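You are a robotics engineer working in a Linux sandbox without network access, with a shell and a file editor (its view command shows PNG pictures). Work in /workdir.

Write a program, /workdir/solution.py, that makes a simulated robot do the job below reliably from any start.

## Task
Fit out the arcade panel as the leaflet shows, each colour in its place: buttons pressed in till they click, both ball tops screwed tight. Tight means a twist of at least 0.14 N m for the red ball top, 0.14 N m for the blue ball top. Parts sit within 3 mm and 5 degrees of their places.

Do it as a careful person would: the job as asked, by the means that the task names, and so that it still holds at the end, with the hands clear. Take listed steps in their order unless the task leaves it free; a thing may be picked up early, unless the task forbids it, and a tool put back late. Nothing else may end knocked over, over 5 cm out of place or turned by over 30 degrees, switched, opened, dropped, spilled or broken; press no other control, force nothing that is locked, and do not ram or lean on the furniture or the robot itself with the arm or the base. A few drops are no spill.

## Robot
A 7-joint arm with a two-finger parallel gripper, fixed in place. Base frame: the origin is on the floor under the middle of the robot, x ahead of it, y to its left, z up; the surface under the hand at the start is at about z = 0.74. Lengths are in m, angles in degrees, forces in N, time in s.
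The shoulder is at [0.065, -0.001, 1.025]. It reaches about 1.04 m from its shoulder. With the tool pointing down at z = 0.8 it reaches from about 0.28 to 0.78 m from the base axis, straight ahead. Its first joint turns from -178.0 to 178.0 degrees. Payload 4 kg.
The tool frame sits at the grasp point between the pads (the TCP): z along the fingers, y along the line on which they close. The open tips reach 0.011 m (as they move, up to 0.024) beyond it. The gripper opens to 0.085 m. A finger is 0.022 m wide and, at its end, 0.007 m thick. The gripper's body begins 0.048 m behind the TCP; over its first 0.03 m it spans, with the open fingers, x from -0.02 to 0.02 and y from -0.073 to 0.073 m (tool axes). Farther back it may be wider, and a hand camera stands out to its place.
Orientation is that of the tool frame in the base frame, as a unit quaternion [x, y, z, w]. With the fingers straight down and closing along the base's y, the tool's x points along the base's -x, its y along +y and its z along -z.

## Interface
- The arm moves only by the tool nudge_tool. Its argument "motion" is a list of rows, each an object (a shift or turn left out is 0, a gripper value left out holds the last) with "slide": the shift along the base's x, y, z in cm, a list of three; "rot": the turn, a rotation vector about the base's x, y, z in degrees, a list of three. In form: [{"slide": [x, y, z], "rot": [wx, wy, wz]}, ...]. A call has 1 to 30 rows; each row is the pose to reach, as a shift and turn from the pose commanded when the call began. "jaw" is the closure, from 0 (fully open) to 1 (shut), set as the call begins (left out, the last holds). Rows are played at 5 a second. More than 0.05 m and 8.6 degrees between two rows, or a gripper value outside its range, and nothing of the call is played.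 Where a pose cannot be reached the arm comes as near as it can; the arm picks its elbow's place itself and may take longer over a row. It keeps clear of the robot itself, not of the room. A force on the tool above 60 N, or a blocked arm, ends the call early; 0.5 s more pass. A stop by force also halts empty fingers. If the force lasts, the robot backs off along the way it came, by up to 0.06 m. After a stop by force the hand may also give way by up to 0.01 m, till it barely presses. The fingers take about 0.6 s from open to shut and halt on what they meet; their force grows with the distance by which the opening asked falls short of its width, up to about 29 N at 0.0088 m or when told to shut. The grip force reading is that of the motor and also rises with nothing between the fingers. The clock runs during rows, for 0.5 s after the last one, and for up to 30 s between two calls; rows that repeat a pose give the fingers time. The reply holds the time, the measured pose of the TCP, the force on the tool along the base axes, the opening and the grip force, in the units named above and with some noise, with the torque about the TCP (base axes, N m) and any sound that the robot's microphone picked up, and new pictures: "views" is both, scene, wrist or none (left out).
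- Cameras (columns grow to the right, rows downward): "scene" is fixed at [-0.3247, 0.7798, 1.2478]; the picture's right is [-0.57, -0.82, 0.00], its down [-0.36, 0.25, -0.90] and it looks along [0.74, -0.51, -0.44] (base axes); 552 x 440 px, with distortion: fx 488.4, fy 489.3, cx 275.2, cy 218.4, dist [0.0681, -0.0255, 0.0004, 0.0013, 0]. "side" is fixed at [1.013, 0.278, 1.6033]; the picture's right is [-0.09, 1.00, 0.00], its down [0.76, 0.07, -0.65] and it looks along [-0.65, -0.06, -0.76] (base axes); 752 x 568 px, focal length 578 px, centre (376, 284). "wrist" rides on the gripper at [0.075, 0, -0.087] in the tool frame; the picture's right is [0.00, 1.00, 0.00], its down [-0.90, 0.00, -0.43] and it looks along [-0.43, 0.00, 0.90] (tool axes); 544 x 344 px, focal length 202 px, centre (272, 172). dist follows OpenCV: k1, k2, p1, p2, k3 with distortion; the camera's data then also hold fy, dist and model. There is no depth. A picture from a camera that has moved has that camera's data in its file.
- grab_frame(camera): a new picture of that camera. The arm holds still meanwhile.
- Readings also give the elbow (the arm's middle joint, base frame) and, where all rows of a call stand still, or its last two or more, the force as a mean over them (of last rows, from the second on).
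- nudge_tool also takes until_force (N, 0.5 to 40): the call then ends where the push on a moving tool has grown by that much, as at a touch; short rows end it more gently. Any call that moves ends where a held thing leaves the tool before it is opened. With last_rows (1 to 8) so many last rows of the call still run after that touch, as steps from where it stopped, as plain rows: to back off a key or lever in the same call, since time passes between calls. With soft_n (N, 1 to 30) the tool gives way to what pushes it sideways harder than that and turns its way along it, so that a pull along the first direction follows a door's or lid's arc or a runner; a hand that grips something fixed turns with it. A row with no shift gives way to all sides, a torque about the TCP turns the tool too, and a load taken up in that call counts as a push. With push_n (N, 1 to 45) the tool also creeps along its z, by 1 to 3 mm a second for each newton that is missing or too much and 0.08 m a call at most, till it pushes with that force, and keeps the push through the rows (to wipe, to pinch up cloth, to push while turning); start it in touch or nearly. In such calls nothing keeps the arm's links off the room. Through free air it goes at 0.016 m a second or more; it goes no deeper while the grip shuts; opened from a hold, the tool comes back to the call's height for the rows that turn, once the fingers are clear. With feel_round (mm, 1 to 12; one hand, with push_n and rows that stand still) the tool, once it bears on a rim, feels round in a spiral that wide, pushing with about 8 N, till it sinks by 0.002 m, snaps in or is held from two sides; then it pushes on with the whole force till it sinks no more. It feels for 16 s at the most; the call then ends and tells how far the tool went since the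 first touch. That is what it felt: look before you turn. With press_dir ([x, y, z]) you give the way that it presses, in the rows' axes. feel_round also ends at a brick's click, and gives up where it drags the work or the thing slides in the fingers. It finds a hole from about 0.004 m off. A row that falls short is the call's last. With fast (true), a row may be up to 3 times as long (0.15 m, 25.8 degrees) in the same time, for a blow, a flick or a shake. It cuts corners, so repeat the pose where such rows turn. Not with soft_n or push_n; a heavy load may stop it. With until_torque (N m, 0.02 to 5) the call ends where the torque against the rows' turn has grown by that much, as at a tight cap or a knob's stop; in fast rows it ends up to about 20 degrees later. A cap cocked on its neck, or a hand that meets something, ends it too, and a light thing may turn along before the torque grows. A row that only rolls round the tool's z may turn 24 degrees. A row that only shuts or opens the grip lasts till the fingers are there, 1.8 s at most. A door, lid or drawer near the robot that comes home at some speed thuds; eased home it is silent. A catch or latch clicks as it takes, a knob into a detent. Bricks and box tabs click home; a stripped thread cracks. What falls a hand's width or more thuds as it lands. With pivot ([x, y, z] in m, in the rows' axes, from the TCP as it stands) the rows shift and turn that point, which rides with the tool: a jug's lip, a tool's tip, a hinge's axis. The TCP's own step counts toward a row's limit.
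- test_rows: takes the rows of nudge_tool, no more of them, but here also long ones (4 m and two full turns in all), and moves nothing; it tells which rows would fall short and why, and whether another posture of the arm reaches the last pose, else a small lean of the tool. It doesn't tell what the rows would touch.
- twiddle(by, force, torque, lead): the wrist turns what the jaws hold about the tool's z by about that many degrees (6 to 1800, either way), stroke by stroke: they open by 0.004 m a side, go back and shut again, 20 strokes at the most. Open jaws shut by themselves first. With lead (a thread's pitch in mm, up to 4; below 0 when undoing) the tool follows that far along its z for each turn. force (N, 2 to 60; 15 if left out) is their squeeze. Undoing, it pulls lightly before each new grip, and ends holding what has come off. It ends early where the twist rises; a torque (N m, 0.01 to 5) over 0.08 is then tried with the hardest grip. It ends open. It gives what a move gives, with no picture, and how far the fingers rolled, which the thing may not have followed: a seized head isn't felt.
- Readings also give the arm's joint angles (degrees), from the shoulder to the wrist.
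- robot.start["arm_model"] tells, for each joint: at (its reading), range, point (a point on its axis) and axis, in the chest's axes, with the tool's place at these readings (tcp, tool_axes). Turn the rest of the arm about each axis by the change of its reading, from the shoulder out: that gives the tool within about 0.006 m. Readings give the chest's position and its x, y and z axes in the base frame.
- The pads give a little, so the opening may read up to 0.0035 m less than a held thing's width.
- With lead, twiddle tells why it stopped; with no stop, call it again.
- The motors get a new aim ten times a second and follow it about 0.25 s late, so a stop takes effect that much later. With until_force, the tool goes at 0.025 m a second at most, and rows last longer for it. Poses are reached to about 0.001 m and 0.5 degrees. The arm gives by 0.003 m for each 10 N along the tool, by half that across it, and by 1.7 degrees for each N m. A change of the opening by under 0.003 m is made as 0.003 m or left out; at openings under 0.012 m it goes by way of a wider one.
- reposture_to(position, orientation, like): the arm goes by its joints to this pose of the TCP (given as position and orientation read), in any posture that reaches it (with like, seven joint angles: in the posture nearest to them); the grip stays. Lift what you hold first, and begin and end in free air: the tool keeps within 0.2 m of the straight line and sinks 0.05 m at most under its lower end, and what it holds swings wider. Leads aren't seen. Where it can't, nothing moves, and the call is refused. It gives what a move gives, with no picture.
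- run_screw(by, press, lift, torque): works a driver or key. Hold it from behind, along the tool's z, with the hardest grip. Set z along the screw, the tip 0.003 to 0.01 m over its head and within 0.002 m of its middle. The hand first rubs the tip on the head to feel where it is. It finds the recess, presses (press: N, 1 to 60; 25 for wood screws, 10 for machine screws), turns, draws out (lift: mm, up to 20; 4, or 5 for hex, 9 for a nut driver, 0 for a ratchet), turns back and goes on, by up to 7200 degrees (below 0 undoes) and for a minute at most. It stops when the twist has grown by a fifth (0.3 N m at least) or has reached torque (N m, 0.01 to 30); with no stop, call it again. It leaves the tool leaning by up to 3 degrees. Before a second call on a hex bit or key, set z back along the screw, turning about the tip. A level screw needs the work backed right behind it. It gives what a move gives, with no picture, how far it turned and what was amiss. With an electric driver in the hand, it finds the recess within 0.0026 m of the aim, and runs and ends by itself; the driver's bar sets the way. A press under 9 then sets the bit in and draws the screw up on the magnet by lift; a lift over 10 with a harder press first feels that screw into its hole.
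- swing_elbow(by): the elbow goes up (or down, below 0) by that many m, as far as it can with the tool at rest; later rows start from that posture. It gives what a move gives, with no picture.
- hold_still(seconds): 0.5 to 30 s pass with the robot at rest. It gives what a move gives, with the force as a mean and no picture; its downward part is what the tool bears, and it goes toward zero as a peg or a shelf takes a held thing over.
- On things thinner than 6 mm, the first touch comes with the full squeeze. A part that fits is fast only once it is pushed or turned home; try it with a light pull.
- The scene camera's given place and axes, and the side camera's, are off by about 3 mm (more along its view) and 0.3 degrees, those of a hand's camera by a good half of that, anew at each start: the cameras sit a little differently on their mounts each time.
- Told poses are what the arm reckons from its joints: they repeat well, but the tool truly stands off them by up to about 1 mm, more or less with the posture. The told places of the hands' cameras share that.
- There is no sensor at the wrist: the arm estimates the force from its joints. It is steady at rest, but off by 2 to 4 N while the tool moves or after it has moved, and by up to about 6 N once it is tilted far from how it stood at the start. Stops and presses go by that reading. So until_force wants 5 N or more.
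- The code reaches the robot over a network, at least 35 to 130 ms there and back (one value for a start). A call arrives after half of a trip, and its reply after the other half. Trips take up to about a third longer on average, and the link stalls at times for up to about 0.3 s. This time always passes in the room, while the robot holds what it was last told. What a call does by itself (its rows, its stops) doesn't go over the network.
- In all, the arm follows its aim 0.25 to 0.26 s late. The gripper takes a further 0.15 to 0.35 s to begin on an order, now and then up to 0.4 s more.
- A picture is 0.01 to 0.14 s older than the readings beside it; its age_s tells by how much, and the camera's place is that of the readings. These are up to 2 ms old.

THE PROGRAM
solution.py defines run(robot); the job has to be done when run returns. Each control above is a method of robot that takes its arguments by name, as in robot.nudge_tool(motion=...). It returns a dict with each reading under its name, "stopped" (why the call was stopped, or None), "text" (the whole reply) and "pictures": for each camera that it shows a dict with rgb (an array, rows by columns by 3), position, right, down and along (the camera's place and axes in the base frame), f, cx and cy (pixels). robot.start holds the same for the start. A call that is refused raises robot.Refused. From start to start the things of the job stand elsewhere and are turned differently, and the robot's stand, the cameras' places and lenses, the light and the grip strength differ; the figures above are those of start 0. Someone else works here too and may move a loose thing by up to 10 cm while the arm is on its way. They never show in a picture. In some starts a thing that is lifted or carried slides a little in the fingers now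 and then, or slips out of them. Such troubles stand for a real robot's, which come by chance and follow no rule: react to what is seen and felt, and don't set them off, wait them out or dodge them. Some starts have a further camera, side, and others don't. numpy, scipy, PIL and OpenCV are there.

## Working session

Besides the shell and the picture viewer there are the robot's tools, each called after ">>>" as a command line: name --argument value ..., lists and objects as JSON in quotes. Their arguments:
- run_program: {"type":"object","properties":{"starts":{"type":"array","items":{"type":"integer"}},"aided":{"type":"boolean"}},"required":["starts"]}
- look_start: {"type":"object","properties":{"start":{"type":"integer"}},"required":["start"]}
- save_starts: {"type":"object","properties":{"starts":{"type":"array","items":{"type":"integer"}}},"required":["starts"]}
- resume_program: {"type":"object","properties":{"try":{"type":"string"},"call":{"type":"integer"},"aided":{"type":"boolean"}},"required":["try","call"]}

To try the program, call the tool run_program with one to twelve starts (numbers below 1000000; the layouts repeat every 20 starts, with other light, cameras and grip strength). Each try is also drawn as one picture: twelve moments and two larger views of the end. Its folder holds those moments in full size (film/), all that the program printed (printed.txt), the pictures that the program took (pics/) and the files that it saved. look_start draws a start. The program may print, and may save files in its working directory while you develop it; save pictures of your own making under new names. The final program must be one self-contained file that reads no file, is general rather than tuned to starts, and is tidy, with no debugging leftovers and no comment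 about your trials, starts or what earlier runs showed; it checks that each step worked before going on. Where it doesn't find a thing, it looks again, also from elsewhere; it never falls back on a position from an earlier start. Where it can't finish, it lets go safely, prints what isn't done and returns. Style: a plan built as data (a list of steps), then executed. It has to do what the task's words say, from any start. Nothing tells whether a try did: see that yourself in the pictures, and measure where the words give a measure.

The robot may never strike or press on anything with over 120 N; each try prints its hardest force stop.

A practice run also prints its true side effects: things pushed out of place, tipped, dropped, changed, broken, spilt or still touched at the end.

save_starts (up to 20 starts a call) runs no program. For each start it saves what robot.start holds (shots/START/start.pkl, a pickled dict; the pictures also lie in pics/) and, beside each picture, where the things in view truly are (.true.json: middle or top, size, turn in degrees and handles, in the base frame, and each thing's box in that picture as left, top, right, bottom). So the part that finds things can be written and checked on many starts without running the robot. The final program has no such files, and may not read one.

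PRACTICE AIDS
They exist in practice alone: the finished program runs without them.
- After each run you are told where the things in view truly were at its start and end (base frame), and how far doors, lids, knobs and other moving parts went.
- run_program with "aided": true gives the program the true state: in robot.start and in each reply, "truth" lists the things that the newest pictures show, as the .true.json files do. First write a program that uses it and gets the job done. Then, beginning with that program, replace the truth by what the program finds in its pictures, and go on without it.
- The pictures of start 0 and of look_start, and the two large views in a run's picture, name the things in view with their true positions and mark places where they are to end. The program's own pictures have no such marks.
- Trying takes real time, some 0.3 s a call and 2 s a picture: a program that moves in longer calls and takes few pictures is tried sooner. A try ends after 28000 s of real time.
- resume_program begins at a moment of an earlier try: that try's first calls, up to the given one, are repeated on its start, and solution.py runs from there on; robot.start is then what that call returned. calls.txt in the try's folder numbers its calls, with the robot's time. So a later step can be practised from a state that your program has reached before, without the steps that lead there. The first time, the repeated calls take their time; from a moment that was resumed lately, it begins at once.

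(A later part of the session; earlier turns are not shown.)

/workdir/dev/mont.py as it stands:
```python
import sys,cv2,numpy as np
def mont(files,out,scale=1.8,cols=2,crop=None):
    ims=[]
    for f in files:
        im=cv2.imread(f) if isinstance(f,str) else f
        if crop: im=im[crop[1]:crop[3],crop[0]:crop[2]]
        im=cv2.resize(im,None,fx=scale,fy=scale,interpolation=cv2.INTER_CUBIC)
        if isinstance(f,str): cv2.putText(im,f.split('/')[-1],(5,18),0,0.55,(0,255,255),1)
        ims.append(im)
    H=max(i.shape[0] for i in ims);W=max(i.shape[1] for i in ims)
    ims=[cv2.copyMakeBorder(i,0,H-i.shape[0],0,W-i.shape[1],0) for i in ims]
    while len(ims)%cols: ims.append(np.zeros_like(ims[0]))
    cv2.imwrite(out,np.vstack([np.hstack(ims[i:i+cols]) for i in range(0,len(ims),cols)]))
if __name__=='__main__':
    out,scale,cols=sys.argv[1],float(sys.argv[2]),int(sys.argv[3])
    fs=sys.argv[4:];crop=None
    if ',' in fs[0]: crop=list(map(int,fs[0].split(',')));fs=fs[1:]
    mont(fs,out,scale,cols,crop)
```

```bash
cd /workdir && cat src/f_job.py dev/rec.py dev/build.sh
```

```text
# ---------------------------------------------------------------- the steps

@dataclass
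class Step:
    kind: str
    colour: str
    where: str

    @property
    def place(self):
        return {**HOLES, **SHAFTS}[self.where]

    def __str__(self):
        return f"{self.colour} {self.kind} at {self.where}"


def build_plan():
    """The leaflet's steps, in its order."""
    rows = (("player 1 back", ("red", "yellow", "green")), ("player 1 front", ("blue", "white", "purple")),
            ("player 2 back", ("green", "white", "red")), ("player 2 front", ("yellow", "purple", "blue")))
    plan = [Step("button", colour, f"{row} {column + 1}") for row, colours in rows for column, colour in enumerate(colours)]
    plan.append(Step("button", "orange", "start"))
    plan += [Step(kind, "black", stick) for kind in ("sleeve", "disc") for stick in SHAFTS]
    plan += [Step("ball", "red", "player 1 stick"), Step("ball", "blue", "player 2 stick")]
    return plan


class Fitter:
    """Carries out steps on the bench."""

    def __init__(self, bench):
        self.bench, self.hand = bench, bench.hand
        self.held = None
        self.last_seen = None

    # ---- taking a part

    def grip_position(self, part):
        return part.waist + GRIPS[part.kind].depth * UP

    def inspect(self, step):
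        """Find a part for the step and look at it from above. Returns it with the view."""
        bench = self.bench
        for _ in range(8):
            if not bench.candidates(step):
                bench.search(step, self.last_seen)
            known = bench.candidates(step)[0]
            self.last_seen = known.waist
            yaw = bench.roomy_yaw(self.grip_position(known), GRIPS[step.kind].wide, known)
            view = bench.look_at(known.waist, bench.travel_height, yaw, opening=GRIPS[step.kind].wide)
            spots = [spot for spot in bench.spots(view)
                     if spot.colour == step.colour and flat_distance(spot.waist, known.waist) < 0.025]
            if not spots:
                bench.loose.remove(known)
            bench.note_parts(view)
            if spots:
                spot = min(spots, key=lambda spot: flat_distance(spot.waist, known.waist))
                part = recognise([bench.beside_panel(view, spot)], spot, [step.kind])[0]
                trace("A", step, spot=spot, part=part)
                part.odds = known.odds
                part.foot = part.foot + max(bench.panel.board - part.lowest(), 0) * UP
                bench.loose[bench.loose.index(known)] = part
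                return part, view
        raise Setback("the part is never where it was seen")

    def fetch(self, step):
        """Take a part for the step and lift it clear."""
        bench, hand, grip = self.bench, self.hand, GRIPS[step.kind]
        part, from_above = self.inspect(step)
        position = self.grip_position(part)
        bench.travel(at_height(position, bench.travel_height), bench.roomy_yaw(position, grip.wide, part))
        hand.go(position + 35 * MM * UP)
        if not hand.lower(position[2]):
            raise Setback("the fingers met something on the way down")
        fits = recognise([bench.beside_panel(view, part) for view in (from_above, bench.look())], part, KINDS[step.colour])
        trace("B", step, fits=fits)
        close = next(fit for fit in fits if fit.kind == step.kind)
        if fits[0].match < 0.3:
            raise Setback("the part is not between the fingers")
        if fits[0].match > close.match:
            part.kind, part.odds = fits[0].kind, {fits[0].kind: 1.0}
            raise Setback(f"that is a {fits[0].name}")
        if np.linalg.norm(self.grip_position(close) - hand.position) > 1.5 * MM:
            hand.move(self.grip_position(close), step=3 * MM, until_force=6)
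        hand.set_opening(0.0)
        if abs(hand.opening - grip.width) > 2.5 * MM:
            hand.set_opening(grip.wide)
            raise Setback("the grip has the wrong width")
        bench.loose.remove(part)
        position, rotation = hand.measured
        self.held = Part(step.kind, step.colour, rotation.inv().apply(close.foot - position) * [1, 0, 1], -UP)
        trace("gripped", step, view=bench.look(), held=self.held)
        hand.go(hand.position + 20 * MM * UP, step=7 * MM)

    # ---- putting it in its place

    def held_part(self):
        position, rotation = self.hand.measured
        return Part(self.held.kind, self.held.colour, position + rotation.apply(self.held.foot), rotation.apply(self.held.axis))

    def check_grip(self):
        if self.hand.opening < GRIPS[self.held.kind].width - 5 * MM:
            raise Setback("the part has left the fingers")

    def offer_up(self, step, rim, depth):
        """Lower the held part over its place till its foot is depth under the rim, or bears on it if depth is nil."""
        bench, hand, grip = self.bench, self.hand, GRIPS[step.kind]
        seat = bench.panel.world(step.place, rim - depth)
        yaw = bench.roomy_yaw(seat + self.held.foot[2] * UP, grip.ajar)
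        bench.travel(at_height(seat - pointing(yaw).apply(self.held.foot), bench.travel_height), yaw)
        self.check_grip()
        view = bench.look(self.held_part())
        panel = bench.follow_panel(view)
        trace("C", step, view=view, held=self.held_part(), shift=bench.panel.local(panel.middle))
        aim = panel.world(step.place, rim) - hand.rotation.apply(self.held.foot)
        for along, across in NUDGES:
            position = aim + (along * heading(yaw) + across * heading(yaw + 90)) * MM
            hand.go(position + 9 * MM * UP)
            hand.lower(position[2] - (depth or 8 * MM), force=6 if depth else 5, step=3 * MM)
            self.check_grip()
            trace("lowered", step, above=hand.measured[0][2] - position[2])
            if not depth or hand.measured[0][2] < position[2] - 0.6 * depth:
                return
            hand.go(at_height(hand.position, position[2] + 5 * MM))
        raise Setback("the part does not go on")

    def let_go(self, step, height):
        """Open the fingers, rise, and see where the part is. Returns it as it should stand, and as it does."""
        bench, hand = self.bench, self.hand
        hand.set_opening(GRIPS[step.kind].ajar)
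        self.held = None
        due = Part(step.kind, step.colour, bench.panel.world(step.place, height), UP)
        self.last_seen = due.waist
        hand.go(at_height(hand.position, due.highest() + 48 * MM), rest=1)
        view = hand.view()
        seen = Part(step.kind, step.colour, *fit_outline([view], step.kind, due.foot, slides=[UP], reaches=(3, 2)))
        trace("D", step, view=view, seen=seen, due=due)
        return due, seen

    def fit_button(self, step):
        hand, top = self.hand, self.bench.panel.top
        self.offer_up(step, 0.0, 5 * MM)
        due, seen = self.let_go(step, -18 * MM)
        seated = due.highest() + tip_reach(0.0)
        hand.sounds.clear()
        hand.go(at_height(due.foot, seated + 14 * MM), opening=0.0, rest=2)
        for force in (22, 32, 40):
            hand.lower(seated - 14 * MM, force=force, step=3 * MM)
            trace("pressed", step, above=hand.measured[0][2] - seated, sounds=hand.sounds)
            if hand.sounds:
                return due
            hand.go(at_height(hand.position, seated + 6 * MM))
        raise Setback("the button did not click")

    def fit_sleeve(self, step):
        self.offer_up(step, SHAFT_HEIGHT, SHAFT_HEIGHT - 1 * MM)
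        return self.let_go(step, 0.0)[0]

    def fit_disc(self, step):
        over_tips = tip_reach(GRIPS["disc"].width) - self.held.foot[2]
        self.offer_up(step, SHAFT_HEIGHT, SHAFT_HEIGHT - max(over_tips, 0) - 1.5 * MM)
        return self.let_go(step, 0.0)[0]

    def fit_ball(self, step):
        hand = self.hand
        self.offer_up(step, SHAFT_HEIGHT, 0.0)
        start, easy = hand.position, easy_yaw(hand.position)
        turned = hand.yaw - (easy - 155)
        hand.roll(easy - 155)
        if hand.lower(start[2] + 7 * MM, force=7, step=2 * MM):
            raise Setback("the thread has not caught")
        self.held = None
        for _ in range(14):
            centre = start - PITCH * min(turned / 360, THREAD_TURNS) * UP
            hand.go(centre, opening=GRIPS["ball"].ajar, rest=1)
            to_go = 360 * THREAD_TURNS + 90 - turned
            if to_go <= 0 and self.is_tight():
                return self.let_go(step, 30.5 * MM)[0]
            stroke = float(np.clip(to_go, 150, 310))
            hand.roll(easy + stroke / 2)
            hand.go(centre, opening=GRIPS["ball"].width - 5 * MM, rest=2)
            hand.roll(easy - stroke / 2)
            turned += stroke
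        raise Impasse(f"the {step} does not get tight")

    def mean_twist(self):
        """The torque against turning clockwise, as the mean over a few short turns."""
        twists = []
        for _ in range(6):
            self.hand.roll(self.hand.yaw - 2.5)
            twists.append(self.hand.reading["wrist_torque"][2])
        trace("twists", None, twists=twists)
        return np.mean(twists)

    def is_tight(self):
        """Turn the hand empty, and then with the hardest grip on the ball top: a tight one resists."""
        hand = self.hand
        hand.roll(self.bench.home_yaw + 30)
        idle = self.mean_twist()
        hand.set_opening(0.0)
        twist = self.mean_twist() - idle
        hand.set_opening(GRIPS["ball"].ajar)
        print(f"twist {twist:.2f} N m")
        return twist > TIGHT_TWIST

    def carry_out(self, step):
        fit = {"button": self.fit_button, "sleeve": self.fit_sleeve, "disc": self.fit_disc, "ball": self.fit_ball}
        for _ in range(6):
            try:
                if self.held is None:
                    self.fetch(step)
                self.bench.fitted.append(fit[step.kind](step))
                return
            except Setback as setback:
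                print(f"{step}: {setback}; trying again")
                trace("setback", step, view=self.hand.view())
                if self.held is not None and self.hand.opening < GRIPS[step.kind].width - 5 * MM:
                    self.held, self.last_seen = None, self.hand.position
                    self.bench.look_at(self.last_seen, self.bench.panel.top + 0.2, self.bench.home_yaw)
                    trace("lost", step)
                    raise Impasse("lost")
        raise Impasse(f"the {step} could not be fitted")


def run(robot):
    plan = build_plan()
    bench = Bench(robot)
    fitter = Fitter(bench)
    try:
        bench.take_stock()
        trace("stock", None, bench=bench)
        while plan:
            fitter.carry_out(plan[0])
            plan.pop(0)
    except (Impasse, Setback, robot.Refused) as trouble:
        print(f"stopped: {trouble}")
        print("not done:", ", ".join(map(str, plan)))
    if bench.panel is not None:
        bench.hand.move(at_height(bench.hand.position, bench.panel.top + 0.24))


# ---- development only
import pickle as _pickle, time as _time
np.set_printoptions(suppress=True, precision=1, linewidth=200)
_LOG = open('log.txt', 'w'); _SHOTS = []; _STATE = {'n': 0}
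_O = np.array([0.338, 0.253, 0.757]); _M = np.array([[1, -1, 0], [1, 1, 0], [0, 0, 2 ** .5]]) / 2 ** .5
def _b(p): return _M @ (np.asarray(p) - _O) * 1000
def _fmt(x):
    if isinstance(x, Part): return '<%s %s ax%s m%.2f %s>' % (x.name, _b(x.foot) if x.foot[2] > .5 else x.foot * 1000, np.round(x.axis * 100).astype(int), x.match, {k: round(float(v), 2) for k, v in x.odds.items()} or '')
    if isinstance(x, View): return '#%d' % (len(_SHOTS) - 1)
    if isinstance(x, Bench): return 'panel %s %.2f mount %s\n  ' % (_b(x.panel.middle), x.panel.yaw, np.round(x.hand.mount, 2).tolist()) + '\n  '.join(map(_fmt, x.loose))
    if isinstance(x, (list, tuple)): return '[' + ', '.join(map(_fmt, x)) + ']'
    if isinstance(x, np.ndarray): return str(x * 1000)
    if isinstance(x, float): return '%.4f' % x
    return str(x)
def trace(tag, step=None, **kw):
    print('T', tag, step or '', *['%s=%s' % (k, _fmt(v)) for k, v in kw.items()], file=_LOG, flush=True)
    if _SHOTS and 'name' not in _SHOTS[-1]:
        _SHOTS[-1].update(name=tag, step=str(step), info={k: (v.kind, v.colour, v.foot, v.axis) for k, v in kw.items() if isinstance(v, Part)})
    if 'bench' in kw: _pickle.dump((kw['bench'].panel.middle, kw['bench'].panel.yaw, kw['bench'].hand.mount, kw['bench'].gains), open('cal.pkl', 'wb'))
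_KNOWN = ['stopped', 'text', 'time', 'position', 'orientation', 'contact_force', 'wrist_torque', 'opening', 'grasp_force', 'joint angles', 'elbow', "joints allow a turn about the tool's z of", 'chest position', 'chest axes', 'truth', 'pictures', 'mean force']
class _Rec:
    def __init__(s, robot): s.r = robot; s.start = s.last = robot.start; s.Refused = robot.Refused
    def __getattr__(s, name):
        def call(**kw):
            r = getattr(s.r, name)(**kw); _STATE['n'] += 1
            if name == 'grab_frame':
                _SHOTS.append(dict(pic=r['pictures'][kw['camera']], position=s.last['position'], orientation=s.last['orientation'], opening=s.last['opening'], truth=r.get('truth'), call=_STATE['n']))
                print('c%d picture #%d' % (_STATE['n'], len(_SHOTS) - 1), file=_LOG)
            elif 'position' in r:
                s.last = r
                print('c%d' % _STATE['n'], name[:5], 't%.1f' % r['time'], _b(r['position']), 'y%.0f' % (bearing(Rotation.from_quat(r['orientation']).apply([0, 1, 0])) - 90), 'o%.1f' % (r['opening'] * 1000), 'F', r['contact_force'], 'Tz', r['wrist_torque'][2], {k: v for k, v in kw.items() if k not in ('motion', 'position', 'orientation', 'like')} or '', (r['stopped'] or '')[:110], {k: v for k, v in r.items() if k not in _KNOWN} or '', file=_LOG, flush=True)
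            return r
        return call
_print = print
def print(*a, **k):
    _print(*a, **k)
    if 'file' not in k: _print('P', *a, file=_LOG, flush=True)
_run = run
def run(robot):
    t = _time.time()
    try: _run(_Rec(robot))
    finally:
        for s in _SHOTS: s.setdefault('name', '')
        _pickle.dump(_SHOTS, open('shots.pkl', 'wb')); _print('wall %.0f cpu %.0f' % (_time.time() - t, _time.process_time()))
#!/bin/bash
cd /workdir; cat src/[a-y]_*.py dev/rec.py $@ > solution.py; python3 -m pyflakes solution.py 2>/dev/null | head; python3 -c "import ast;ast.parse(open('solution.py').read())"; wc -l solution.py
```

```bash
cd /workdir && cat dev/lib.py dev/show.py dev/x1.py; ls runs; ls runs/011* | head -40; ls runs/011_*140*/
```

```text
import sys,pickle,glob
exec(''.join(open(f).read() for f in sorted(glob.glob('/workdir/src/[a-y]_*.py'))))
from mont import mont
from geo import B,toB
np.set_printoptions(suppress=True,precision=2,linewidth=200)
def shots(run): return pickle.load(open(f'/workdir/runs/{run}/shots.pkl','rb'))
def draw(view,fits,k=5,half=45,centre=None):
    c=view.project(fits[0][1]+fits[0][2]*0.014) if centre is None else centre
    x0,y0=int(c[0]-half),int(c[1]-half)
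    M=np.float32([[k,0,-x0*k+(k-1)/2],[0,k,-y0*k+(k-1)/2]])
    im=cv2.warpAffine(np.ascontiguousarray(view.rgb[:,:,::-1]),M,(2*half*k,2*half*k),flags=cv2.INTER_CUBIC)
    for kind,foot,axis in fits:
        P,_=silhouette(view,kind,foot,axis); px=view.project(P)
        for p,ok in zip(px,view.shows(px)):
            q=M@[p[0],p[1],1]; cv2.circle(im,(int(round(q[0])),int(round(q[1]))),1,(0,255,0) if ok else (0,0,255),-1)
    return im
def wv(s,mount=np.zeros(6)): return wrist_view(s['pic'],np.array(s['position']),Rotation.from_quat(s['orientation']),s['opening'],mount)
def showmask(v):
    im=v.rgb[:,:,::-1].copy(); im[v.free==0]=(im[v.free==0]*0.6+np.array([60,0,60])).astype(np.uint8); return im
T_={'blue':[(0,0),(300,71)],'yellow':[(-300,1),(300,1)],'purple':[(-370,1),(370,141)],'white':[(-300,71),(370,71)],'red':[(-370,71),(300,141)],'orange':[(-300,141)],'green':[(-370,141),(370,1)]}
items=[(c,'button',B(u/1e3,w/1e3,.757)) for c,ps in T_.items() for u,w in ps]+[('black','sleeve',B(s*.089,0,.763)) for s in(1,-1)]+[('black','disc',B(s*.155,0,.773)) for s in(1,-1)]+[('red','ball',B(-.221,0,.763)),('blue','ball',B(.221,0,.763))]
def hideholes(v,panel):
    v.hide([rings('disc',panel.world(h))[0]*0.8+0.2*panel.world(h) for h in HOLES.values()]+[np.vstack([rings('sleeve',panel.world(h,z))[0] for z in(0,.008)]) for h in SHAFTS.values()],1)
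import sys,pickle,cv2
from mont import mont
run=sys.argv[1]; scale=float(sys.argv[2]); cols=int(sys.argv[3]); names=sys.argv[4:]; crop=None
if ',' in names[0]: crop=list(map(int,names[0].split(','))); names=names[1:]
S=pickle.load(open(f'/workdir/runs/{run}/shots.pkl','rb'))
ims=[]
for n in names:
    for i,s in enumerate(S):
        if s['name']==n or (n.endswith('*') and s['name'].startswith(n[:-1])) or n=='#%d'%i:
            im=s['pic']['rgb'][:,:,::-1]
            if crop: im=im[crop[1]:crop[3],crop[0]:crop[2]]
            im=cv2.resize(im,None,fx=scale,fy=scale,interpolation=cv2.INTER_CUBIC)
            cv2.putText(im,'%d %s'%(i,s['name']),(5,18),0,0.55,(0,255,255),1); ims.append(im)
mont(ims,'/workdir/pics/m1.png',1,cols)

def _run(robot):
    import os
    rng=np.random.default_rng(int.from_bytes(os.urandom(4),'little'))
    bench=Bench(robot); fitter=Fitter(bench); hand=bench.hand
    bench.take_stock(); trace("stock", None, bench=bench)
    for step in build_plan()[-2:]:
        fitter.fetch(step)
        seat=bench.panel.world(step.place,SHAFT_HEIGHT); easy=easy_yaw(seat); yaw=easy+60
        bench.travel(at_height(seat - pointing(yaw).apply(fitter.held.foot), bench.travel_height), yaw)
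        panel=bench.follow_panel(bench.look(fitter.held_part()))
        aim=panel.world(step.place,SHAFT_HEIGHT)-hand.rotation.apply(fitter.held.foot)
        d=heading(rng.uniform(0,360))
        for off in (6,4.5,3,2,1,0):
            hand.go(aim+d*off*MM+9*MM*UP,yaw)
            hand.lower(aim[2]-8*MM,force=5,step=3*MM); z=hand.measured[0][2]-aim[2]
            r=hand.roll(easy-140,until_torque=0.25)
            z0=hand.position[2]
            caught=not hand.lower(z0+7*MM,force=7,step=2*MM)
            print(step.colour,'off',off,'z %.1f'%(z/MM),'rolled',r,'caught',caught,'up %.1f'%((hand.measured[0][2]-aim[2])/MM),hand.sounds)
            if caught: break
        hand.go(at_height(hand.position,z0-0.5*MM)); fitter.held=None
        total=200
        for k in range(9):
            hand.move(opening=0.045,rest=1)
            hand.roll(easy+150)
            hand.move(aim-min(total/360,5.5)*MM*UP,opening=0.0347-0.0045,rest=2)
            y=hand.yaw; free=hand.roll(easy-150,until_torque=0.15); total+=y-hand.yaw
            if not free and total>1500: break
        print('total %.0f'%total,'strokes',k+1,'grip',hand.reading['grasp_force'])
        hand.set_opening(0.045); hand.roll(easy); hand.set_opening(0.0)
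        T=[robot.hold_still(seconds=0.6)['wrist_torque'][2] for _ in range(2)]
        for k in range(5):
            hand.roll(hand.yaw-1.5); T.append(hand.reading['wrist_torque'][2])
        T+=[robot.hold_still(seconds=0.6)['wrist_torque'][2] for _ in range(2)]
        print('T',T,hand.sounds,'grip',hand.reading['grasp_force'])
        due,seen=fitter.let_go(step,30.5*MM); bench.fitted.append(due); print('foot %.1f'%((seen.foot[2]-bench.panel.top)/MM))
002_start0
003_start0
004_start0
005_start0
006_start0
007_start0
007_start1
008_start22
008_start23
008_start24
008_start25
008_start26
008_start27
008_start28
008_start29
008_start30
008_start31
008_start32
008_start35
009_start33
009_start34
009_start36
009_start37
010_start33
010_start36
010_start38
010_start39
011_start140
011_start241
011_start342
011_start443
011_start544
011_start645
011_start746
011_start847
runs/011_start140:
cal.pkl
calls.txt
film
film.png
log.txt
pics
printed.txt
shots.pkl
solution.py

runs/011_start241:
cal.pkl
calls.txt
film
film.png
log.txt
pics
printed.txt
shots.pkl
solution.py

runs/011_start342:
cal.pkl
calls.txt
film
film.png
log.txt
pics
printed.txt
shots.pkl
solution.py

runs/011_start443:
cal.pkl
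calls.txt
film
film.png
log.txt
pics
cal.pkl
calls.txt
film
film.png
log.txt
pics
printed.txt
shots.pkl
solution.py
```

View /workdir/start0/pics/000_side.png

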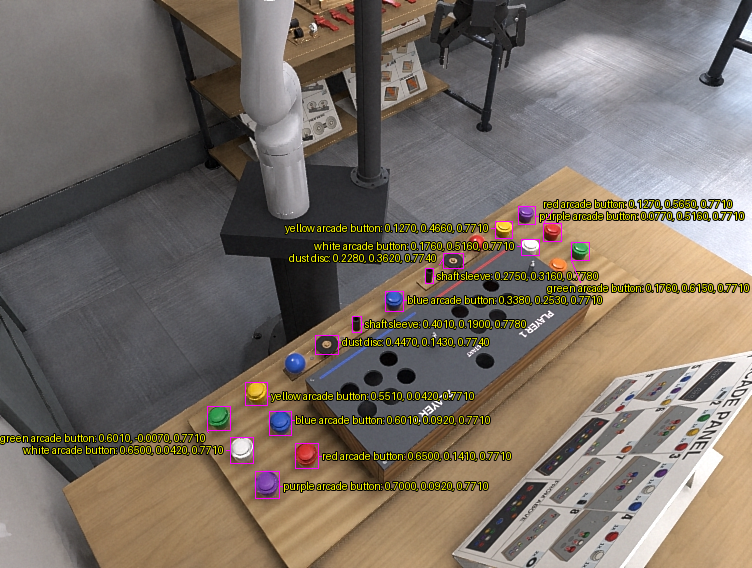

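```bash
cd /workdir && sed -n 1,95p runs/011_start140/log.txt | cut -c1-230; grep -h "^P " runs/011_*/log.txt
```

```text
c1 repos t11.5 [ -0.4 106.1 309.5] y-135 o85.1 F [0.2, 0.9, -0.1] Tz 0.15   
c2 nudge t12.5 [ -0.8 105.8 310.6] y-135 o85.1 F [-1.8, 0.9, -0.9] Tz 0.09   
c3 picture #0
c4 nudge t19.2 [ -1.4 111.7 155.7] y-135 o0.0 F [-0.4, 0.7, 0.4] Tz 0.27 {'jaw': 1.0}  
c5 nudge t20.2 [ -1.7 111.6 105.1] y-135 o0.0 F [-0.1, -1.1, 1.6] Tz 0.12   
c6 nudge t23.1 [ -1.3 111.1  93.8] y-135 o0.0 F [0.0, 0.3, 2.2] Tz 0.08 {'until_force': 5} stopped in row 11: the force on the tool changed by as much as was asked; the commanded pose now lies on the r {'stopped in row 11': "the f
c7 nudge t24.3 [ -1.8 112.1 155.1] y-135 o0.0 F [0.4, -0.2, -1.5] Tz 0.05   
c8 nudge t27.5 [ 98.7 146.7 158.6] y-225 o49.7 F [-2.2, 0.2, -1.1] Tz 0.0 {'jaw': 0.4117647058823529}  
c9 picture #1
c10 nudge t29.9 [119.1 126.6 159.2] y-165 o49.7 F [0.1, 0.0, -2.6] Tz 0.08 {'jaw': 0.4117647058823529}  
c11 picture #2
c12 nudge t31.9 [299.   77.  218.7] y-135 o49.7 F [0.0, 0.6, -0.6] Tz 0.05 {'jaw': 0.4117647058823529}  
c13 picture #3
c14 nudge t34.2 [ -1.9  -3.9 218.3] y-135 o49.7 F [0.9, -0.4, -1.4] Tz 0.17 {'jaw': 0.4117647058823529}  
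c15 picture #4
c16 nudge t36.2 [-91.5 146.5 158.8] y-90 o49.7 F [-0.6, -1.0, -0.1] Tz 0.07 {'jaw': 0.4117647058823529}  
c17 picture #5
c18 nudge t38.4 [-61.2 146.4 158.6] y-45 o49.7 F [0.5, 0.2, -1.0] Tz 0.08 {'jaw': 0.4117647058823529}  
c19 picture #6
c20 nudge t41.8 [-301.3   76.2  218.9] y-135 o49.7 F [0.7, -0.6, -0.6] Tz 0.06 {'jaw': 0.4117647058823529}  
c21 picture #7
T stock  bench=panel [  0.4 155.8  69.8] -45.02 mount [1.16, 1.63, -0.32, 0.1, 0.0, 0.13]
  <blue ball [221.5  -0.6   6.2] ax[  0   0 100] m0.65 {'ball': 0.11, 'button': -0.11}>
  <blue button [ 0.5 -0.3  0.3] ax[  0   0 100] m0.68 {'button': 0.15, 'ball': -0.15}>
  <blue button [300.3  71.1   0.1] ax[  0   0 100] m0.60 {'button': 0.09, 'ball': -0.09}>
  <green button [371.1   0.6  -0.9] ax[  0   0 100] m0.61 {'button': 0.0}>
  <green button [-372.1  141.9   -2.7] ax[  0   0 100] m0.55 {'button': 0.0}>
  <purple button [-369.5    1.9    0.3] ax[  0   0 100] m0.75 {'button': 0.0}>
  <purple button [370.4 141.2   0.1] ax[  0   0 100] m0.68 {'button': 0.0}>
  <red ball [-220.8   -0.4    7. ] ax[  0   0 100] m0.55 {'ball': 0.09, 'button': -0.09}>
  <red button [-369.5   71.9    0.3] ax[  0   0 100] m0.65 {'button': 0.07, 'ball': -0.07}>
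  <red button [301.3 140.9  -1.4] ax[  0   0 100] m0.52 {'button': 0.06, 'ball': -0.06}>
  <yellow button [-299.7    1.7    0.3] ax[  0   0 100] m0.73 {'button': 0.0}>
  <yellow button [300.2   1.3   0.2] ax[  0   0 100] m0.62 {'button': 0.0}>
  <orange button [-299.8  141.6    0.2] ax[  0   0 100] m0.62 {'button': 0.0}>
  <white button [370.   71.6   0.6] ax[  0   0 100] m0.67 {'button': 0.0}>
  <white button [-299.7   71.5    0.3] ax[  0   0 100] m0.69 {'button': 0.0}>
  <black sleeve [-88.4  -0.    6.7] ax[  0   0 100] m0.83 {'sleeve': 0.3, 'disc': -0.3}>
  <black sleeve [89.5 -0.1  6.2] ax[  0   0 100] m0.82 {'sleeve': 0.3, 'disc': -0.3}>
  <black disc [155.5  -0.5  15.8] ax[  0   0 100] m0.74 {'disc': 0.27, 'sleeve': -0.27}>
  <black disc [-154.4   -0.4   16.2] ax[  0   0 100] m0.76 {'disc': 0.3, 'sleeve': -0.3}>
c22 nudge t47.9 [-369.8   29.7  155.7] y-135 o49.7 F [-2.0, -0.1, -1.3] Tz 0.04 {'jaw': 0.4117647058823529}  
c23 picture #8
T A red button at player 1 back 1 spot=<red button [-369.2   71.7   -2.7] ax[  0   0 100] m0.00 > part=<red button [-367.8   71.1  -19.2] ax[  0   0 100] m0.53 >
c24 nudge t49.2 [-367.9   71.5  155.3] y-135 o49.7 F [-0.2, -0.6, -0.7] Tz 0.14   
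c25 nudge t50.2 [-368.6   71.8   70.2] y-135 o49.7 F [0.1, 0.4, -1.3] Tz 0.02   
c26 nudge t52.4 [-367.7   71.6   34.3] y-135 o49.7 F [0.9, -0.4, 0.0] Tz 0.12 {'until_force': 6}  
c27 picture #9
T B red button at player 1 back 1 fits=[<red button [-369.2   71.6   -0. ] ax[  0   0 100] m0.64 >, <red ball [-368.8   71.3   -0.4] ax[  0   0 100] m0.36 >]
c28 nudge t53.4 [-369.1   71.4   35.1] y-135 o49.7 F [0.7, -0.1, -0.6] Tz 0.11 {'until_force': 6}  
c29 nudge t54.8 [-369.    71.4   35. ] y-135 o33.7 F [0.8, -0.1, -0.3] Tz 0.1 {'jaw': 1.0}  
c30 picture #10
T gripped red button at player 1 back 1 view=#10 held=<red button [-0. -0. 35.] ax[   0    0 -100] m0.00 >
c31 nudge t56.1 [-369.3   71.9   54.8] y-135 o33.7 F [1.1, 0.1, -1.0] Tz -0.01   
c32 nudge t57.4 [-369.5   71.8  156.4] y-135 o33.7 F [0.0, -0.1, -2.2] Tz 0.1   
c33 nudge t59.4 [-124.4  159.5  155.3] y-135 o33.7 F [-0.1, -0.1, -0.4] Tz 0.02   
c34 picture #11
T C red button at player 1 back 1 view=#11 held=<red button [-124.2  159.6  120.3] ax[ -1   0 100] m0.00 > shift=[-0.2  0.1  0. ]
c35 nudge t60.5 [-124.8  158.9  113.8] y-135 o33.7 F [0.8, 1.1, -0.5] Tz 0.06   
c36 nudge t62.1 [-125.2  158.9   99.6] y-135 o33.7 F [-0.7, 0.9, 0.2] Tz 0.21 {'until_force': 6}  
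T lowered red button at player 1 back 1 above=-0.0052
c37 nudge t63.5 [-125.3  159.    99.7] y-135 o39.2 F [-0.6, 0.9, 0.3] Tz 0.22 {'jaw': 0.5411764705882354}  
c38 nudge t64.5 [-125.4  159.2  127.8] y-135 o39.2 F [-1.5, -0.2, 0.0] Tz 0.04   
c39 picture #12
T D red button at player 1 back 1 view=#12 seen=<red button [-124.6  158.8   54.2] ax[  0   0 100] m0.48 > due=<red button [-124.6  158.8   51.8] ax[  0   0 100] m0.00 >
c40 nudge t65.8 [-125.2  158.2  116.9] y-135 o0.0 F [-0.3, -0.4, 1.2] Tz 0.25 {'jaw': 1.0}  
c41 nudge t68.6 [-124.5  159.6  103.6] y-135 o0.0 F [-3.0, -6.9, 20.3] Tz 0.2 {'until_force': 22}  {'heard': 'snap'}
T pressed red button at player 1 back 1 above=-0.0002 sounds=[snap]
c42 nudge t69.7 [-124.7  159.4  156.8] y-135 o0.0 F [-0.7, 0.9, -1.9] Tz 0.08   
c43 nudge t71.8 [-300.2  -40.4  155.5] y-135 o50.8 F [1.5, 0.2, -1.8] Tz 0.02 {'jaw': 0.4117647058823529}  
c44 picture #13
T A yellow button at player 1 back 2 spot=<yellow button [-299.2    1.9   -2.7] ax[  0   0 100] m0.00 > part=<yellow button [-299.5    2.3    2.1] ax[  0   0 100] m0.84 >
c45 nudge t73.2 [-299.7    1.6  155.4] y-135 o50.4 F [-0.9, -0.6, -1.7] Tz 0.08   
c46 nudge t74.2 [-299.8    2.3   72.1] y-135 o50.8 F [-0.7, -0.2, 0.0] Tz 0.09   
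c47 nudge t76.4 [-300.1    1.6   36.6] y-135 o50.4 F [0.3, -0.8, 0.3] Tz 0.09 {'until_force': 6}  
c48 picture #14
T B yellow button at player 1 back 2 fits=[<yellow button [-299.4    1.6   -0.7] ax[  0   0 100] m0.60 >]
c49 nudge t77.3 [-299.9    1.3   33.8] y-135 o50.4 F [0.5, -0.7, 0.1] Tz 0.16 {'until_force': 6}  
c50 nudge t79.3 [-300.     1.4   34.1] y-135 o33.7 F [0.6, -0.5, 0.0] Tz 0.17 {'jaw': 1.0}  
c51 picture #15
T gripped yellow button at player 1 back 2 view=#15 held=<yellow button [ 0.1  0.  34.8] ax[   0    0 -100] m0.00 >
c52 nudge t80.6 [-299.3    1.5   54.3] y-135 o33.7 F [-0.8, 0.7, -2.0] Tz -0.04   
c53 nudge t81.9 [-299.5    0.9  155.5] y-135 o33.7 F [0.6, 1.3, -1.0] Tz 0.02   
c54 nudge t84.1 [-82.5 170.5 155.3] y-180 o33.7 F [0.3, 0.1, -1.7] Tz 0.15   
c55 picture #16
T C yellow button at player 1 back 2 view=#16 held=<yellow button [-82.3 170.6 120.5] ax[ -1   0 100] m0.00 > shift=[-0.1  0.3  0. ]
c56 nudge t85.0 [-83.1 171.5 114.2] y-180 o33.7 F [0.6, -1.1, -1.0] Tz 0.01   
c57 nudge t86.6 [-82.9 170.3  99.2] y-180 o33.7 F [0.9, -1.0, 0.4] Tz 0.19 {'until_force': 6}  
T lowered yellow button at player 1 back 2 above=-0.0054
c58 nudge t88.0 [-82.9 170.3  99.2] y-180 o39.2 F [0.8, -1.2, 0.5] Tz 0.2 {'jaw': 0.5411764705882354}  
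c59 nudge t89.0 [-82.9 171.  127.7] y-180 o39.2 F [0.1, 0.2, -1.2] Tz 0.13   
c60 picture #17
T D yellow button at player 1 back 2 view=#17 seen=<yellow button [-82.6 170.8  53.7] ax[  0   0 100] m0.47 > due=<yellow button [-82.6 170.8  51.8] ax[  0   0 100] m0.00 >
c61 nudge t90.3 [-82.8 170.1 117.8] y-180 o0.0 F [-0.7, -0.6, -0.7] Tz 0.0 {'jaw': 1.0}  
c62 nudge t93.1 [-82.9 170.6 103.6] y-180 o0.0 F [0.1, -1.2, 1.8] Tz -0.01 {'until_force': 22} stopped in row 10: the force on the tool changed by as much as was asked; the commanded pose now lies on the r {'heard': 'snap', 'stopp
P black sleeve at player 2 stick: the part does not go on; trying again
P twist 0.52 N m
P twist 0.49 N m
P green button at player 1 back 3: the part is not between the fingers; trying again
P twist 0.43 N m
P twist 0.37 N m
P twist 0.63 N m
P twist 0.50 N m
P twist 0.56 N m
P twist 0.48 N m
P red button at player 2 back 3: the part is not between the fingers; trying again
P twist 0.75 N m
P blue ball at player 2 stick: the thread has not caught; trying again
P twist 0.82 N m
P black disc at player 1 stick: the part does not go on; trying again
P black disc at player 1 stick: the part does not go on; trying again
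P twist 0.44 N m
P twist 0.42 N m
P twist 0.52 N m
P twist 0.61 N m
P blue button at player 1 front 1: the part does not go on; trying again
P twist 0.49 N m
P twist 0.52 N m
```

```bash
cd /workdir && grep -n "T A black sleeve at player 1" runs/011_start140/log.txt; awk '/T A black sleeve at player 1/{f=1} f' runs/011_start140/log.txt | cut -c1-200 | grep -v "^c[0-9]* picture" | sed -n '1,22p;40,62p;80,110p'
```

```text
408:T A black sleeve at player 1 stick spot=<black sleeve [-88.   -2.3   3.3] ax[  0   0 100] m0.00 > part=<black sleeve [-88.1  -0.3   5.6] ax[  0   0 100] m0.91 >
T A black sleeve at player 1 stick spot=<black sleeve [-88.   -2.3   3.3] ax[  0   0 100] m0.00 > part=<black sleeve [-88.1  -0.3   5.6] ax[  0   0 100] m0.91 >
c296 nudge t370.7 [-87.9   0.4 155.9] y-135 o34.7 F [-0.4, -1.7, -1.3] Tz 0.04   
c297 nudge t371.7 [-88.5  -0.3  76.9] y-135 o34.7 F [0.3, -0.9, -0.2] Tz 0.04   
c298 nudge t373.9 [-87.7   0.   41.8] y-135 o34.7 F [0.2, -0.6, 0.2] Tz 0.22 {'until_force': 6}  
T B black sleeve at player 1 stick fits=[<black sleeve [-88.3  -0.4   6. ] ax[  0   0 100] m0.87 >, <black disc [-88.6  -2.1  14.6] ax[  0   0 100] m0.21 >]
c300 nudge t375.4 [-87.6   0.1  42.2] y-135 o14.4 F [0.0, -0.6, 0.3] Tz 0.23 {'jaw': 1.0}  
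T gripped black sleeve at player 1 stick view=#75 held=<black sleeve [-0.5 -0.  36.2] ax[   0    0 -100] m0.00 >
c302 nudge t376.7 [-88.3  -0.1  62. ] y-135 o14.4 F [0.3, -1.2, -1.8] Tz -0.05   
c303 nudge t378.1 [-87.6  -0.5 157.1] y-135 o14.4 F [0.9, -0.3, -0.5] Tz -0.03   
c304 nudge t379.9 [-195.   145.7  154.4] y-135 o14.4 F [-0.9, -1.5, 0.2] Tz 0.08   
T C black sleeve at player 1 stick view=#76 held=<black sleeve [-194.8  145.2  118.2] ax[ -1   0 100] m0.00 > shift=[ 0.1 -0.3  0. ]
c306 nudge t380.8 [-194.5  145.9  151.2] y-135 o14.4 F [-0.3, -0.1, 0.1] Tz 0.19   
c307 nudge t384.4 [-194.7  145.1  107.2] y-135 o14.4 F [0.8, -0.5, 0.8] Tz 0.27 {'until_force': 6}  
T lowered black sleeve at player 1 stick above=-0.0348
c308 nudge t385.8 [-194.7  145.1  107.2] y-135 o30.4 F [1.0, -0.6, 0.8] Tz 0.26 {'jaw': 0.6470588235294118}  
c309 nudge t386.8 [-194.8  145.9  147.9] y-135 o30.4 F [0.4, 0.5, 0.4] Tz 0.02   
T D black sleeve at player 1 stick view=#77 seen=<black sleeve [-194.6  144.9   68.6] ax[  0   0 100] m0.32 > due=<black sleeve [-194.6  144.9   69.8] ax[  0   0 100] m0.00 >
c311 nudge t387.9 [-194.7  145.2  155.5] y-135 o30.4 F [0.7, 0.2, -1.4] Tz -0.09   
c312 nudge t390.3 [ 90.5 -42.6 155. ] y-135 o35.3 F [-0.7, -0.1, 0.6] Tz 0.06 {'jaw': 0.588235294117647}  
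T A black sleeve at player 2 stick spot=<black sleeve [89.4 -1.9  3.3] ax[  0   0 100] m0.00 > part=<black sleeve [89.4 -0.1  6.6] ax[  0   0 100] m0.97 >
c314 nudge t391.7 [ 89.1   0.1 155.8] y-135 o35.3 F [-1.0, -1.2, -0.2] Tz 0.09   
c315 nudge t392.7 [88.2  0.6 77. ] y-135 o35.3 F [0.3, -0.3, 1.8] Tz 0.1   
c331 nudge t411.0 [ 45.1 147.1 141.7] y-135 o14.4 F [-0.5, -1.0, -0.1] Tz 0.18 {'until_force': 6} stopped in row 5: the force on the tool changed by as much as was asked; the commanded pose now lies o
T lowered black sleeve at player 2 stick above=-0.0013
c332 nudge t411.8 [ 44.8 146.8 148.3] y-135 o14.4 F [0.9, -1.6, -1.7] Tz 0.04   
c333 nudge t412.6 [ 47.5 145.2 151.5] y-135 o14.4 F [0.8, -1.1, -2.1] Tz -0.01   
c334 nudge t414.6 [ 47.3 145.3 137.3] y-135 o14.4 F [-1.6, -0.6, 0.1] Tz 0.17 {'until_force': 6} stopped in row 7: the force on the tool changed by as much as was asked; the commanded pose now lies on
T lowered black sleeve at player 2 stick above=-0.0057
c335 nudge t415.4 [ 47.  145.2 147.7] y-135 o14.4 F [0.9, 0.8, -1.8] Tz -0.04   
c336 nudge t416.1 [ 43.8 145.3 152.3] y-135 o14.4 F [0.2, 0.1, -1.2] Tz -0.15   
c337 nudge t418.2 [ 44.3 145.2 136.2] y-135 o14.4 F [-0.7, -1.5, 0.4] Tz 0.17 {'until_force': 6} stopped in row 7: the force on the tool changed by as much as was asked; the commanded pose now lies on
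T lowered black sleeve at player 2 stick above=-0.0068
c338 nudge t419.0 [ 43.3 144.8 148.2] y-135 o14.4 F [1.1, 0.5, -1.4] Tz 0.09   
c339 nudge t419.8 [ 45.3 141.1 152. ] y-135 o14.4 F [0.8, 1.0, -0.8] Tz 0.05   
c340 nudge t421.6 [ 45.  141.7 142.6] y-135 o14.4 F [2.2, 0.4, 0.4] Tz -0.01 {'until_force': 6} stopped in row 6: the force on the tool changed by as much as was asked; the commanded pose now lies on 
T lowered black sleeve at player 2 stick above=-0.0004
c341 nudge t422.4 [ 45.1 141.4 147. ] y-135 o14.4 F [-1.3, -0.6, -1.3] Tz -0.11   
c342 nudge t423.2 [ 45.2 149.  152.3] y-135 o14.4 F [0.7, -1.2, -0.6] Tz 0.03   
c343 nudge t425.0 [ 45.5 149.2 143.2] y-135 o14.4 F [-0.4, -0.2, 0.6] Tz 0.11 {'until_force': 6} stopped in row 6: the force on the tool changed by as much as was asked; the commanded pose now lies on
T lowered black sleeve at player 2 stick above=0.0002
c344 nudge t425.8 [ 45.7 148.8 147.7] y-135 o14.4 F [-0.3, -0.6, -1.4] Tz -0.09   
P black sleeve at player 2 stick: the part does not go on; trying again
T setback black sleeve at player 2 stick view=#82
c346 nudge t426.9 [ 45.7 149.4 155.8] y-135 o14.4 F [-0.1, -0.4, -1.5] Tz -0.01   
c347 nudge t427.9 [ 45.3 145.2 155.9] y-135 o14.4 F [0.4, -1.1, -1.7] Tz -0.04   
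c364 nudge t447.6 [-153.7   -0.3  156.6] y-165 o40.0 F [0.3, -0.1, -1.6] Tz -0.04   
c365 nudge t449.1 [-194.2  145.8  155.6] y-135 o40.0 F [-0.4, -2.7, -1.5] Tz 0.0   
T C black disc at player 1 stick view=#88 held=<black disc [-194.1  145.7  139. ] ax[  0   0 100] m0.00 > shift=[ 0.2 -0.3  0. ]
c367 nudge t450.1 [-194.7  145.1  131.7] y-135 o40.0 F [-0.2, 1.0, -0.1] Tz 0.17   
c368 nudge t453.3 [-194.4  145.2   92.6] y-135 o40.0 F [0.0, -0.3, 0.8] Tz 0.21 {'until_force': 6}  
T lowered black disc at player 1 stick above=-0.0298
c369 nudge t454.7 [-194.3  145.1   93.8] y-135 o49.7 F [0.6, 0.2, -1.0] Tz 0.19 {'jaw': 0.4117647058823529}  
c370 nudge t455.7 [-193.9  144.4  120. ] y-135 o49.7 F [-0.2, 1.0, -1.2] Tz 0.03   
T D black disc at player 1 stick view=#89 seen=<black disc [-194.6  144.9   70.4] ax[  0   0 100] m0.33 > due=<black disc [-194.6  144.9   69.8] ax[  0   0 100] m0.00 >
c372 nudge t456.7 [-193.5  145.   155.8] y-135 o49.7 F [1.6, -0.9, -0.7] Tz 0.01   
c373 nudge t459.3 [136.  -36.  155.5] y-165 o56.9 F [-0.1, 0.9, -0.4] Tz -0.02 {'jaw': 0.3411764705882353}  
T A black disc at player 2 stick spot=<black disc [155.9   0.4  16.8] ax[  0   0 100] m0.00 > part=<black disc [155.3  -0.4  16.7] ax[  0   0 100] m0.91 >
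c375 nudge t460.8 [156.   -0.7 155.3] y-165 o56.9 F [-0.8, -0.3, -1.0] Tz 0.04   
c376 nudge t461.8 [155.2  -0.1  68.7] y-165 o56.9 F [0.1, -0.6, -0.4] Tz 0.09   
c377 nudge t464.0 [155.8  -0.8  33.6] y-165 o56.9 F [1.0, -0.8, -1.2] Tz 0.16 {'until_force': 6}  
T B black disc at player 2 stick fits=[<black disc [155.3  -0.5  15.8] ax[  0   0 100] m0.71 >, <black sleeve [155.2  -0.9   3. ] ax[  0   0 100] m0.24 >]
c379 nudge t465.5 [155.6  -0.4  33.8] y-165 o40.0 F [0.7, -0.8, -1.4] Tz 0.11 {'jaw': 1.0}  
T gripped black disc at player 2 stick view=#92 held=<black disc [-0.2 -0.  18. ] ax[   0    0 -100] m0.00 >
c381 nudge t466.8 [155.7  -0.6  54.2] y-165 o40.0 F [0.8, -0.3, -1.7] Tz -0.06   
c382 nudge t468.2 [156.1  -0.5 156. ] y-165 o40.0 F [-0.1, -0.5, -2.5] Tz 0.1   
c383 nudge t470.1 [ 45.  145.4 155.5] y-135 o40.0 F [0.8, -0.9, -1.0] Tz 0.14   
T C black disc at player 2 stick view=#93 held=<black disc [ 45.1 145.2 137.5] ax[  0   0 100] m0.00 > shift=[0.1 0.  0. ]
c385 nudge t471.0 [ 45.1 145.2 132.8] y-135 o40.0 F [0.9, -0.8, -0.3] Tz 0.08   
c386 nudge t474.5 [ 45.7 145.2  93.3] y-135 o40.0 F [-0.9, 0.5, 0.2] Tz 0.11 {'until_force': 6}  
T lowered black disc at player 2 stick above=-0.0305
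c387 nudge t475.9 [ 45.8 145.1  93.2] y-135 o49.7 F [-1.0, 0.4, 0.2] Tz 0.09 {'jaw': 0.4117647058823529}  
c388 nudge t476.9 [ 45.5 145.  120.1] y-135 o49.7 F [-0.2, 0.9, -1.8] Tz 0.01   
T D black disc at player 2 stick view=#94 seen=<black disc [ 45.4 144.8  69.7] ax[  0   0 100] m0.23 > due=<black disc [ 45.4 144.8  69.8] ax[  0   0 100] m0.00 >
c390 nudge t477.9 [ 45.6 145.  155.9] y-135 o49.7 F [1.1, -1.3, -0.7] Tz 0.13   
c391 nudge t480.2 [-220.9  -42.7  155.6] y-135 o52.7 F [0.9, -2.0, 0.0] Tz 0.05 {'jaw': 0.3882352941176471}  
T A red ball at player 1 stick spot=<red button [-220.6   -0.7   -2.7] ax[  0   0 100] m0.00 > part=<red ball [-220.8   -0.5    5.5] ax[  0   0 100] m0.76 >
```

```bash
cd /workdir && grep -n "test_rows" -r dev/*.py | cut -c1-260; grep -h -i "fall short\|test_rows\|reach" runs/00[2-7]*/printed.txt | cut -c1-400 | head -8; awk '/T A red ball/{f=1} f' runs/011_start140/log.txt | cut -c1-170 | grep -v "^c[0-9]* picture" | sed -n '10,26p'; grep -h "jaw': 0.650" runs/011_*/log.txt | grep -o " o[0-9.]* " | sort | uniq -c
```

```text
 t=82.2 p [-384.9  -15.6 1211.7] err [ 185.8 -132.6  -36.5] F [1.6, -0.5, -1.2] T [0.14, 0.27, 0.01] open 0.0339 gf 28.6  {'out of reach, approached as far as the arm can': 'row 3 (row 3: joint 6 at its end (1 is at the shoulder); short by 0.009 m and 2.0 degrees)'}
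c401 nudge t491.1 [-194.2  145.   155.5] y-135 o34.7 F [0.1, 0.2, 0.0] Tz 0.05   
T C red ball at player 1 stick view=#98 held=<red ball [-194.   145.5  126.7] ax[ -1   0 100] m0.00 > shift=[ 0.1 -0.1  0. ]
c403 nudge t492.0 [-194.2  144.1  143.8] y-135 o34.7 F [-0.6, 1.4, -0.8] Tz 0.05   
c404 nudge t493.6 [-194.9  144.4  135.2] y-135 o34.7 F [0.1, 0.0, 0.3] Tz 0.11 {'until_force': 5} stopped in row 5: the force on the tool changed by as much as was asked;
T lowered red ball at player 1 stick above=0.0006
c405 nudge t496.4 [-194.8  144.7  134.8] y83 o34.7 F [-1.5, 1.0, -1.9] Tz 0.16   
c406 nudge t497.8 [-194.8  144.7  134.8] y83 o34.7 F [-0.3, -0.1, -1.6] Tz 0.11 {'until_force': 7} stopped in row 4: the force on the tool changed by as much as was asked
c407 nudge t499.2 [-194.   145.   134.7] y83 o50.0 F [0.7, 0.2, -0.9] Tz 0.1 {'jaw': 0.4117647058823529}  
c408 nudge t504.6 [-193.9  145.1  134.8] y33 o50.0 F [0.7, 2.2, -0.2] Tz -0.04   
c409 nudge t506.4 [-194.5  145.   135. ] y33 o34.0 F [1.2, 4.0, -0.9] Tz 0.05 {'jaw': 0.6505882352941177}  
c410 nudge t512.0 [-195.   145.1  134.1] y83 o34.0 F [-2.1, 3.1, -1.1] Tz 0.05   
c411 nudge t513.4 [-194.   144.2  134.4] y84 o50.0 F [-0.3, 1.2, -0.4] Tz -0.02 {'jaw': 0.4117647058823529}  
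c412 nudge t518.8 [-194.2  144.5  134.3] y34 o50.0 F [1.2, 1.0, -2.1] Tz 0.01   
c413 nudge t520.2 [-194.8  144.5  134.3] y34 o34.4 F [-1.9, 2.0, -1.4] Tz 0.04 {'jaw': 0.6505882352941177}  
c414 nudge t525.6 [-194.7  144.8  133.4] y83 o34.4 F [-2.1, 0.8, -1.2] Tz 0.1   
c415 nudge t527.0 [-193.7  145.   133.3] y83 o50.0 F [0.5, -0.8, -0.7] Tz 0.19 {'jaw': 0.4117647058823529}  
c416 nudge t532.5 [-194.2  144.5  133.2] y34 o50.0 F [-0.2, 0.9, 0.0] Tz 0.04   
     13  o33.9 
      8  o34.0 
      5  o34.1 
      6  o34.3 
     12  o34.4 
     35  o34.5 
      4  o34.7 
     29  o34.8 
```

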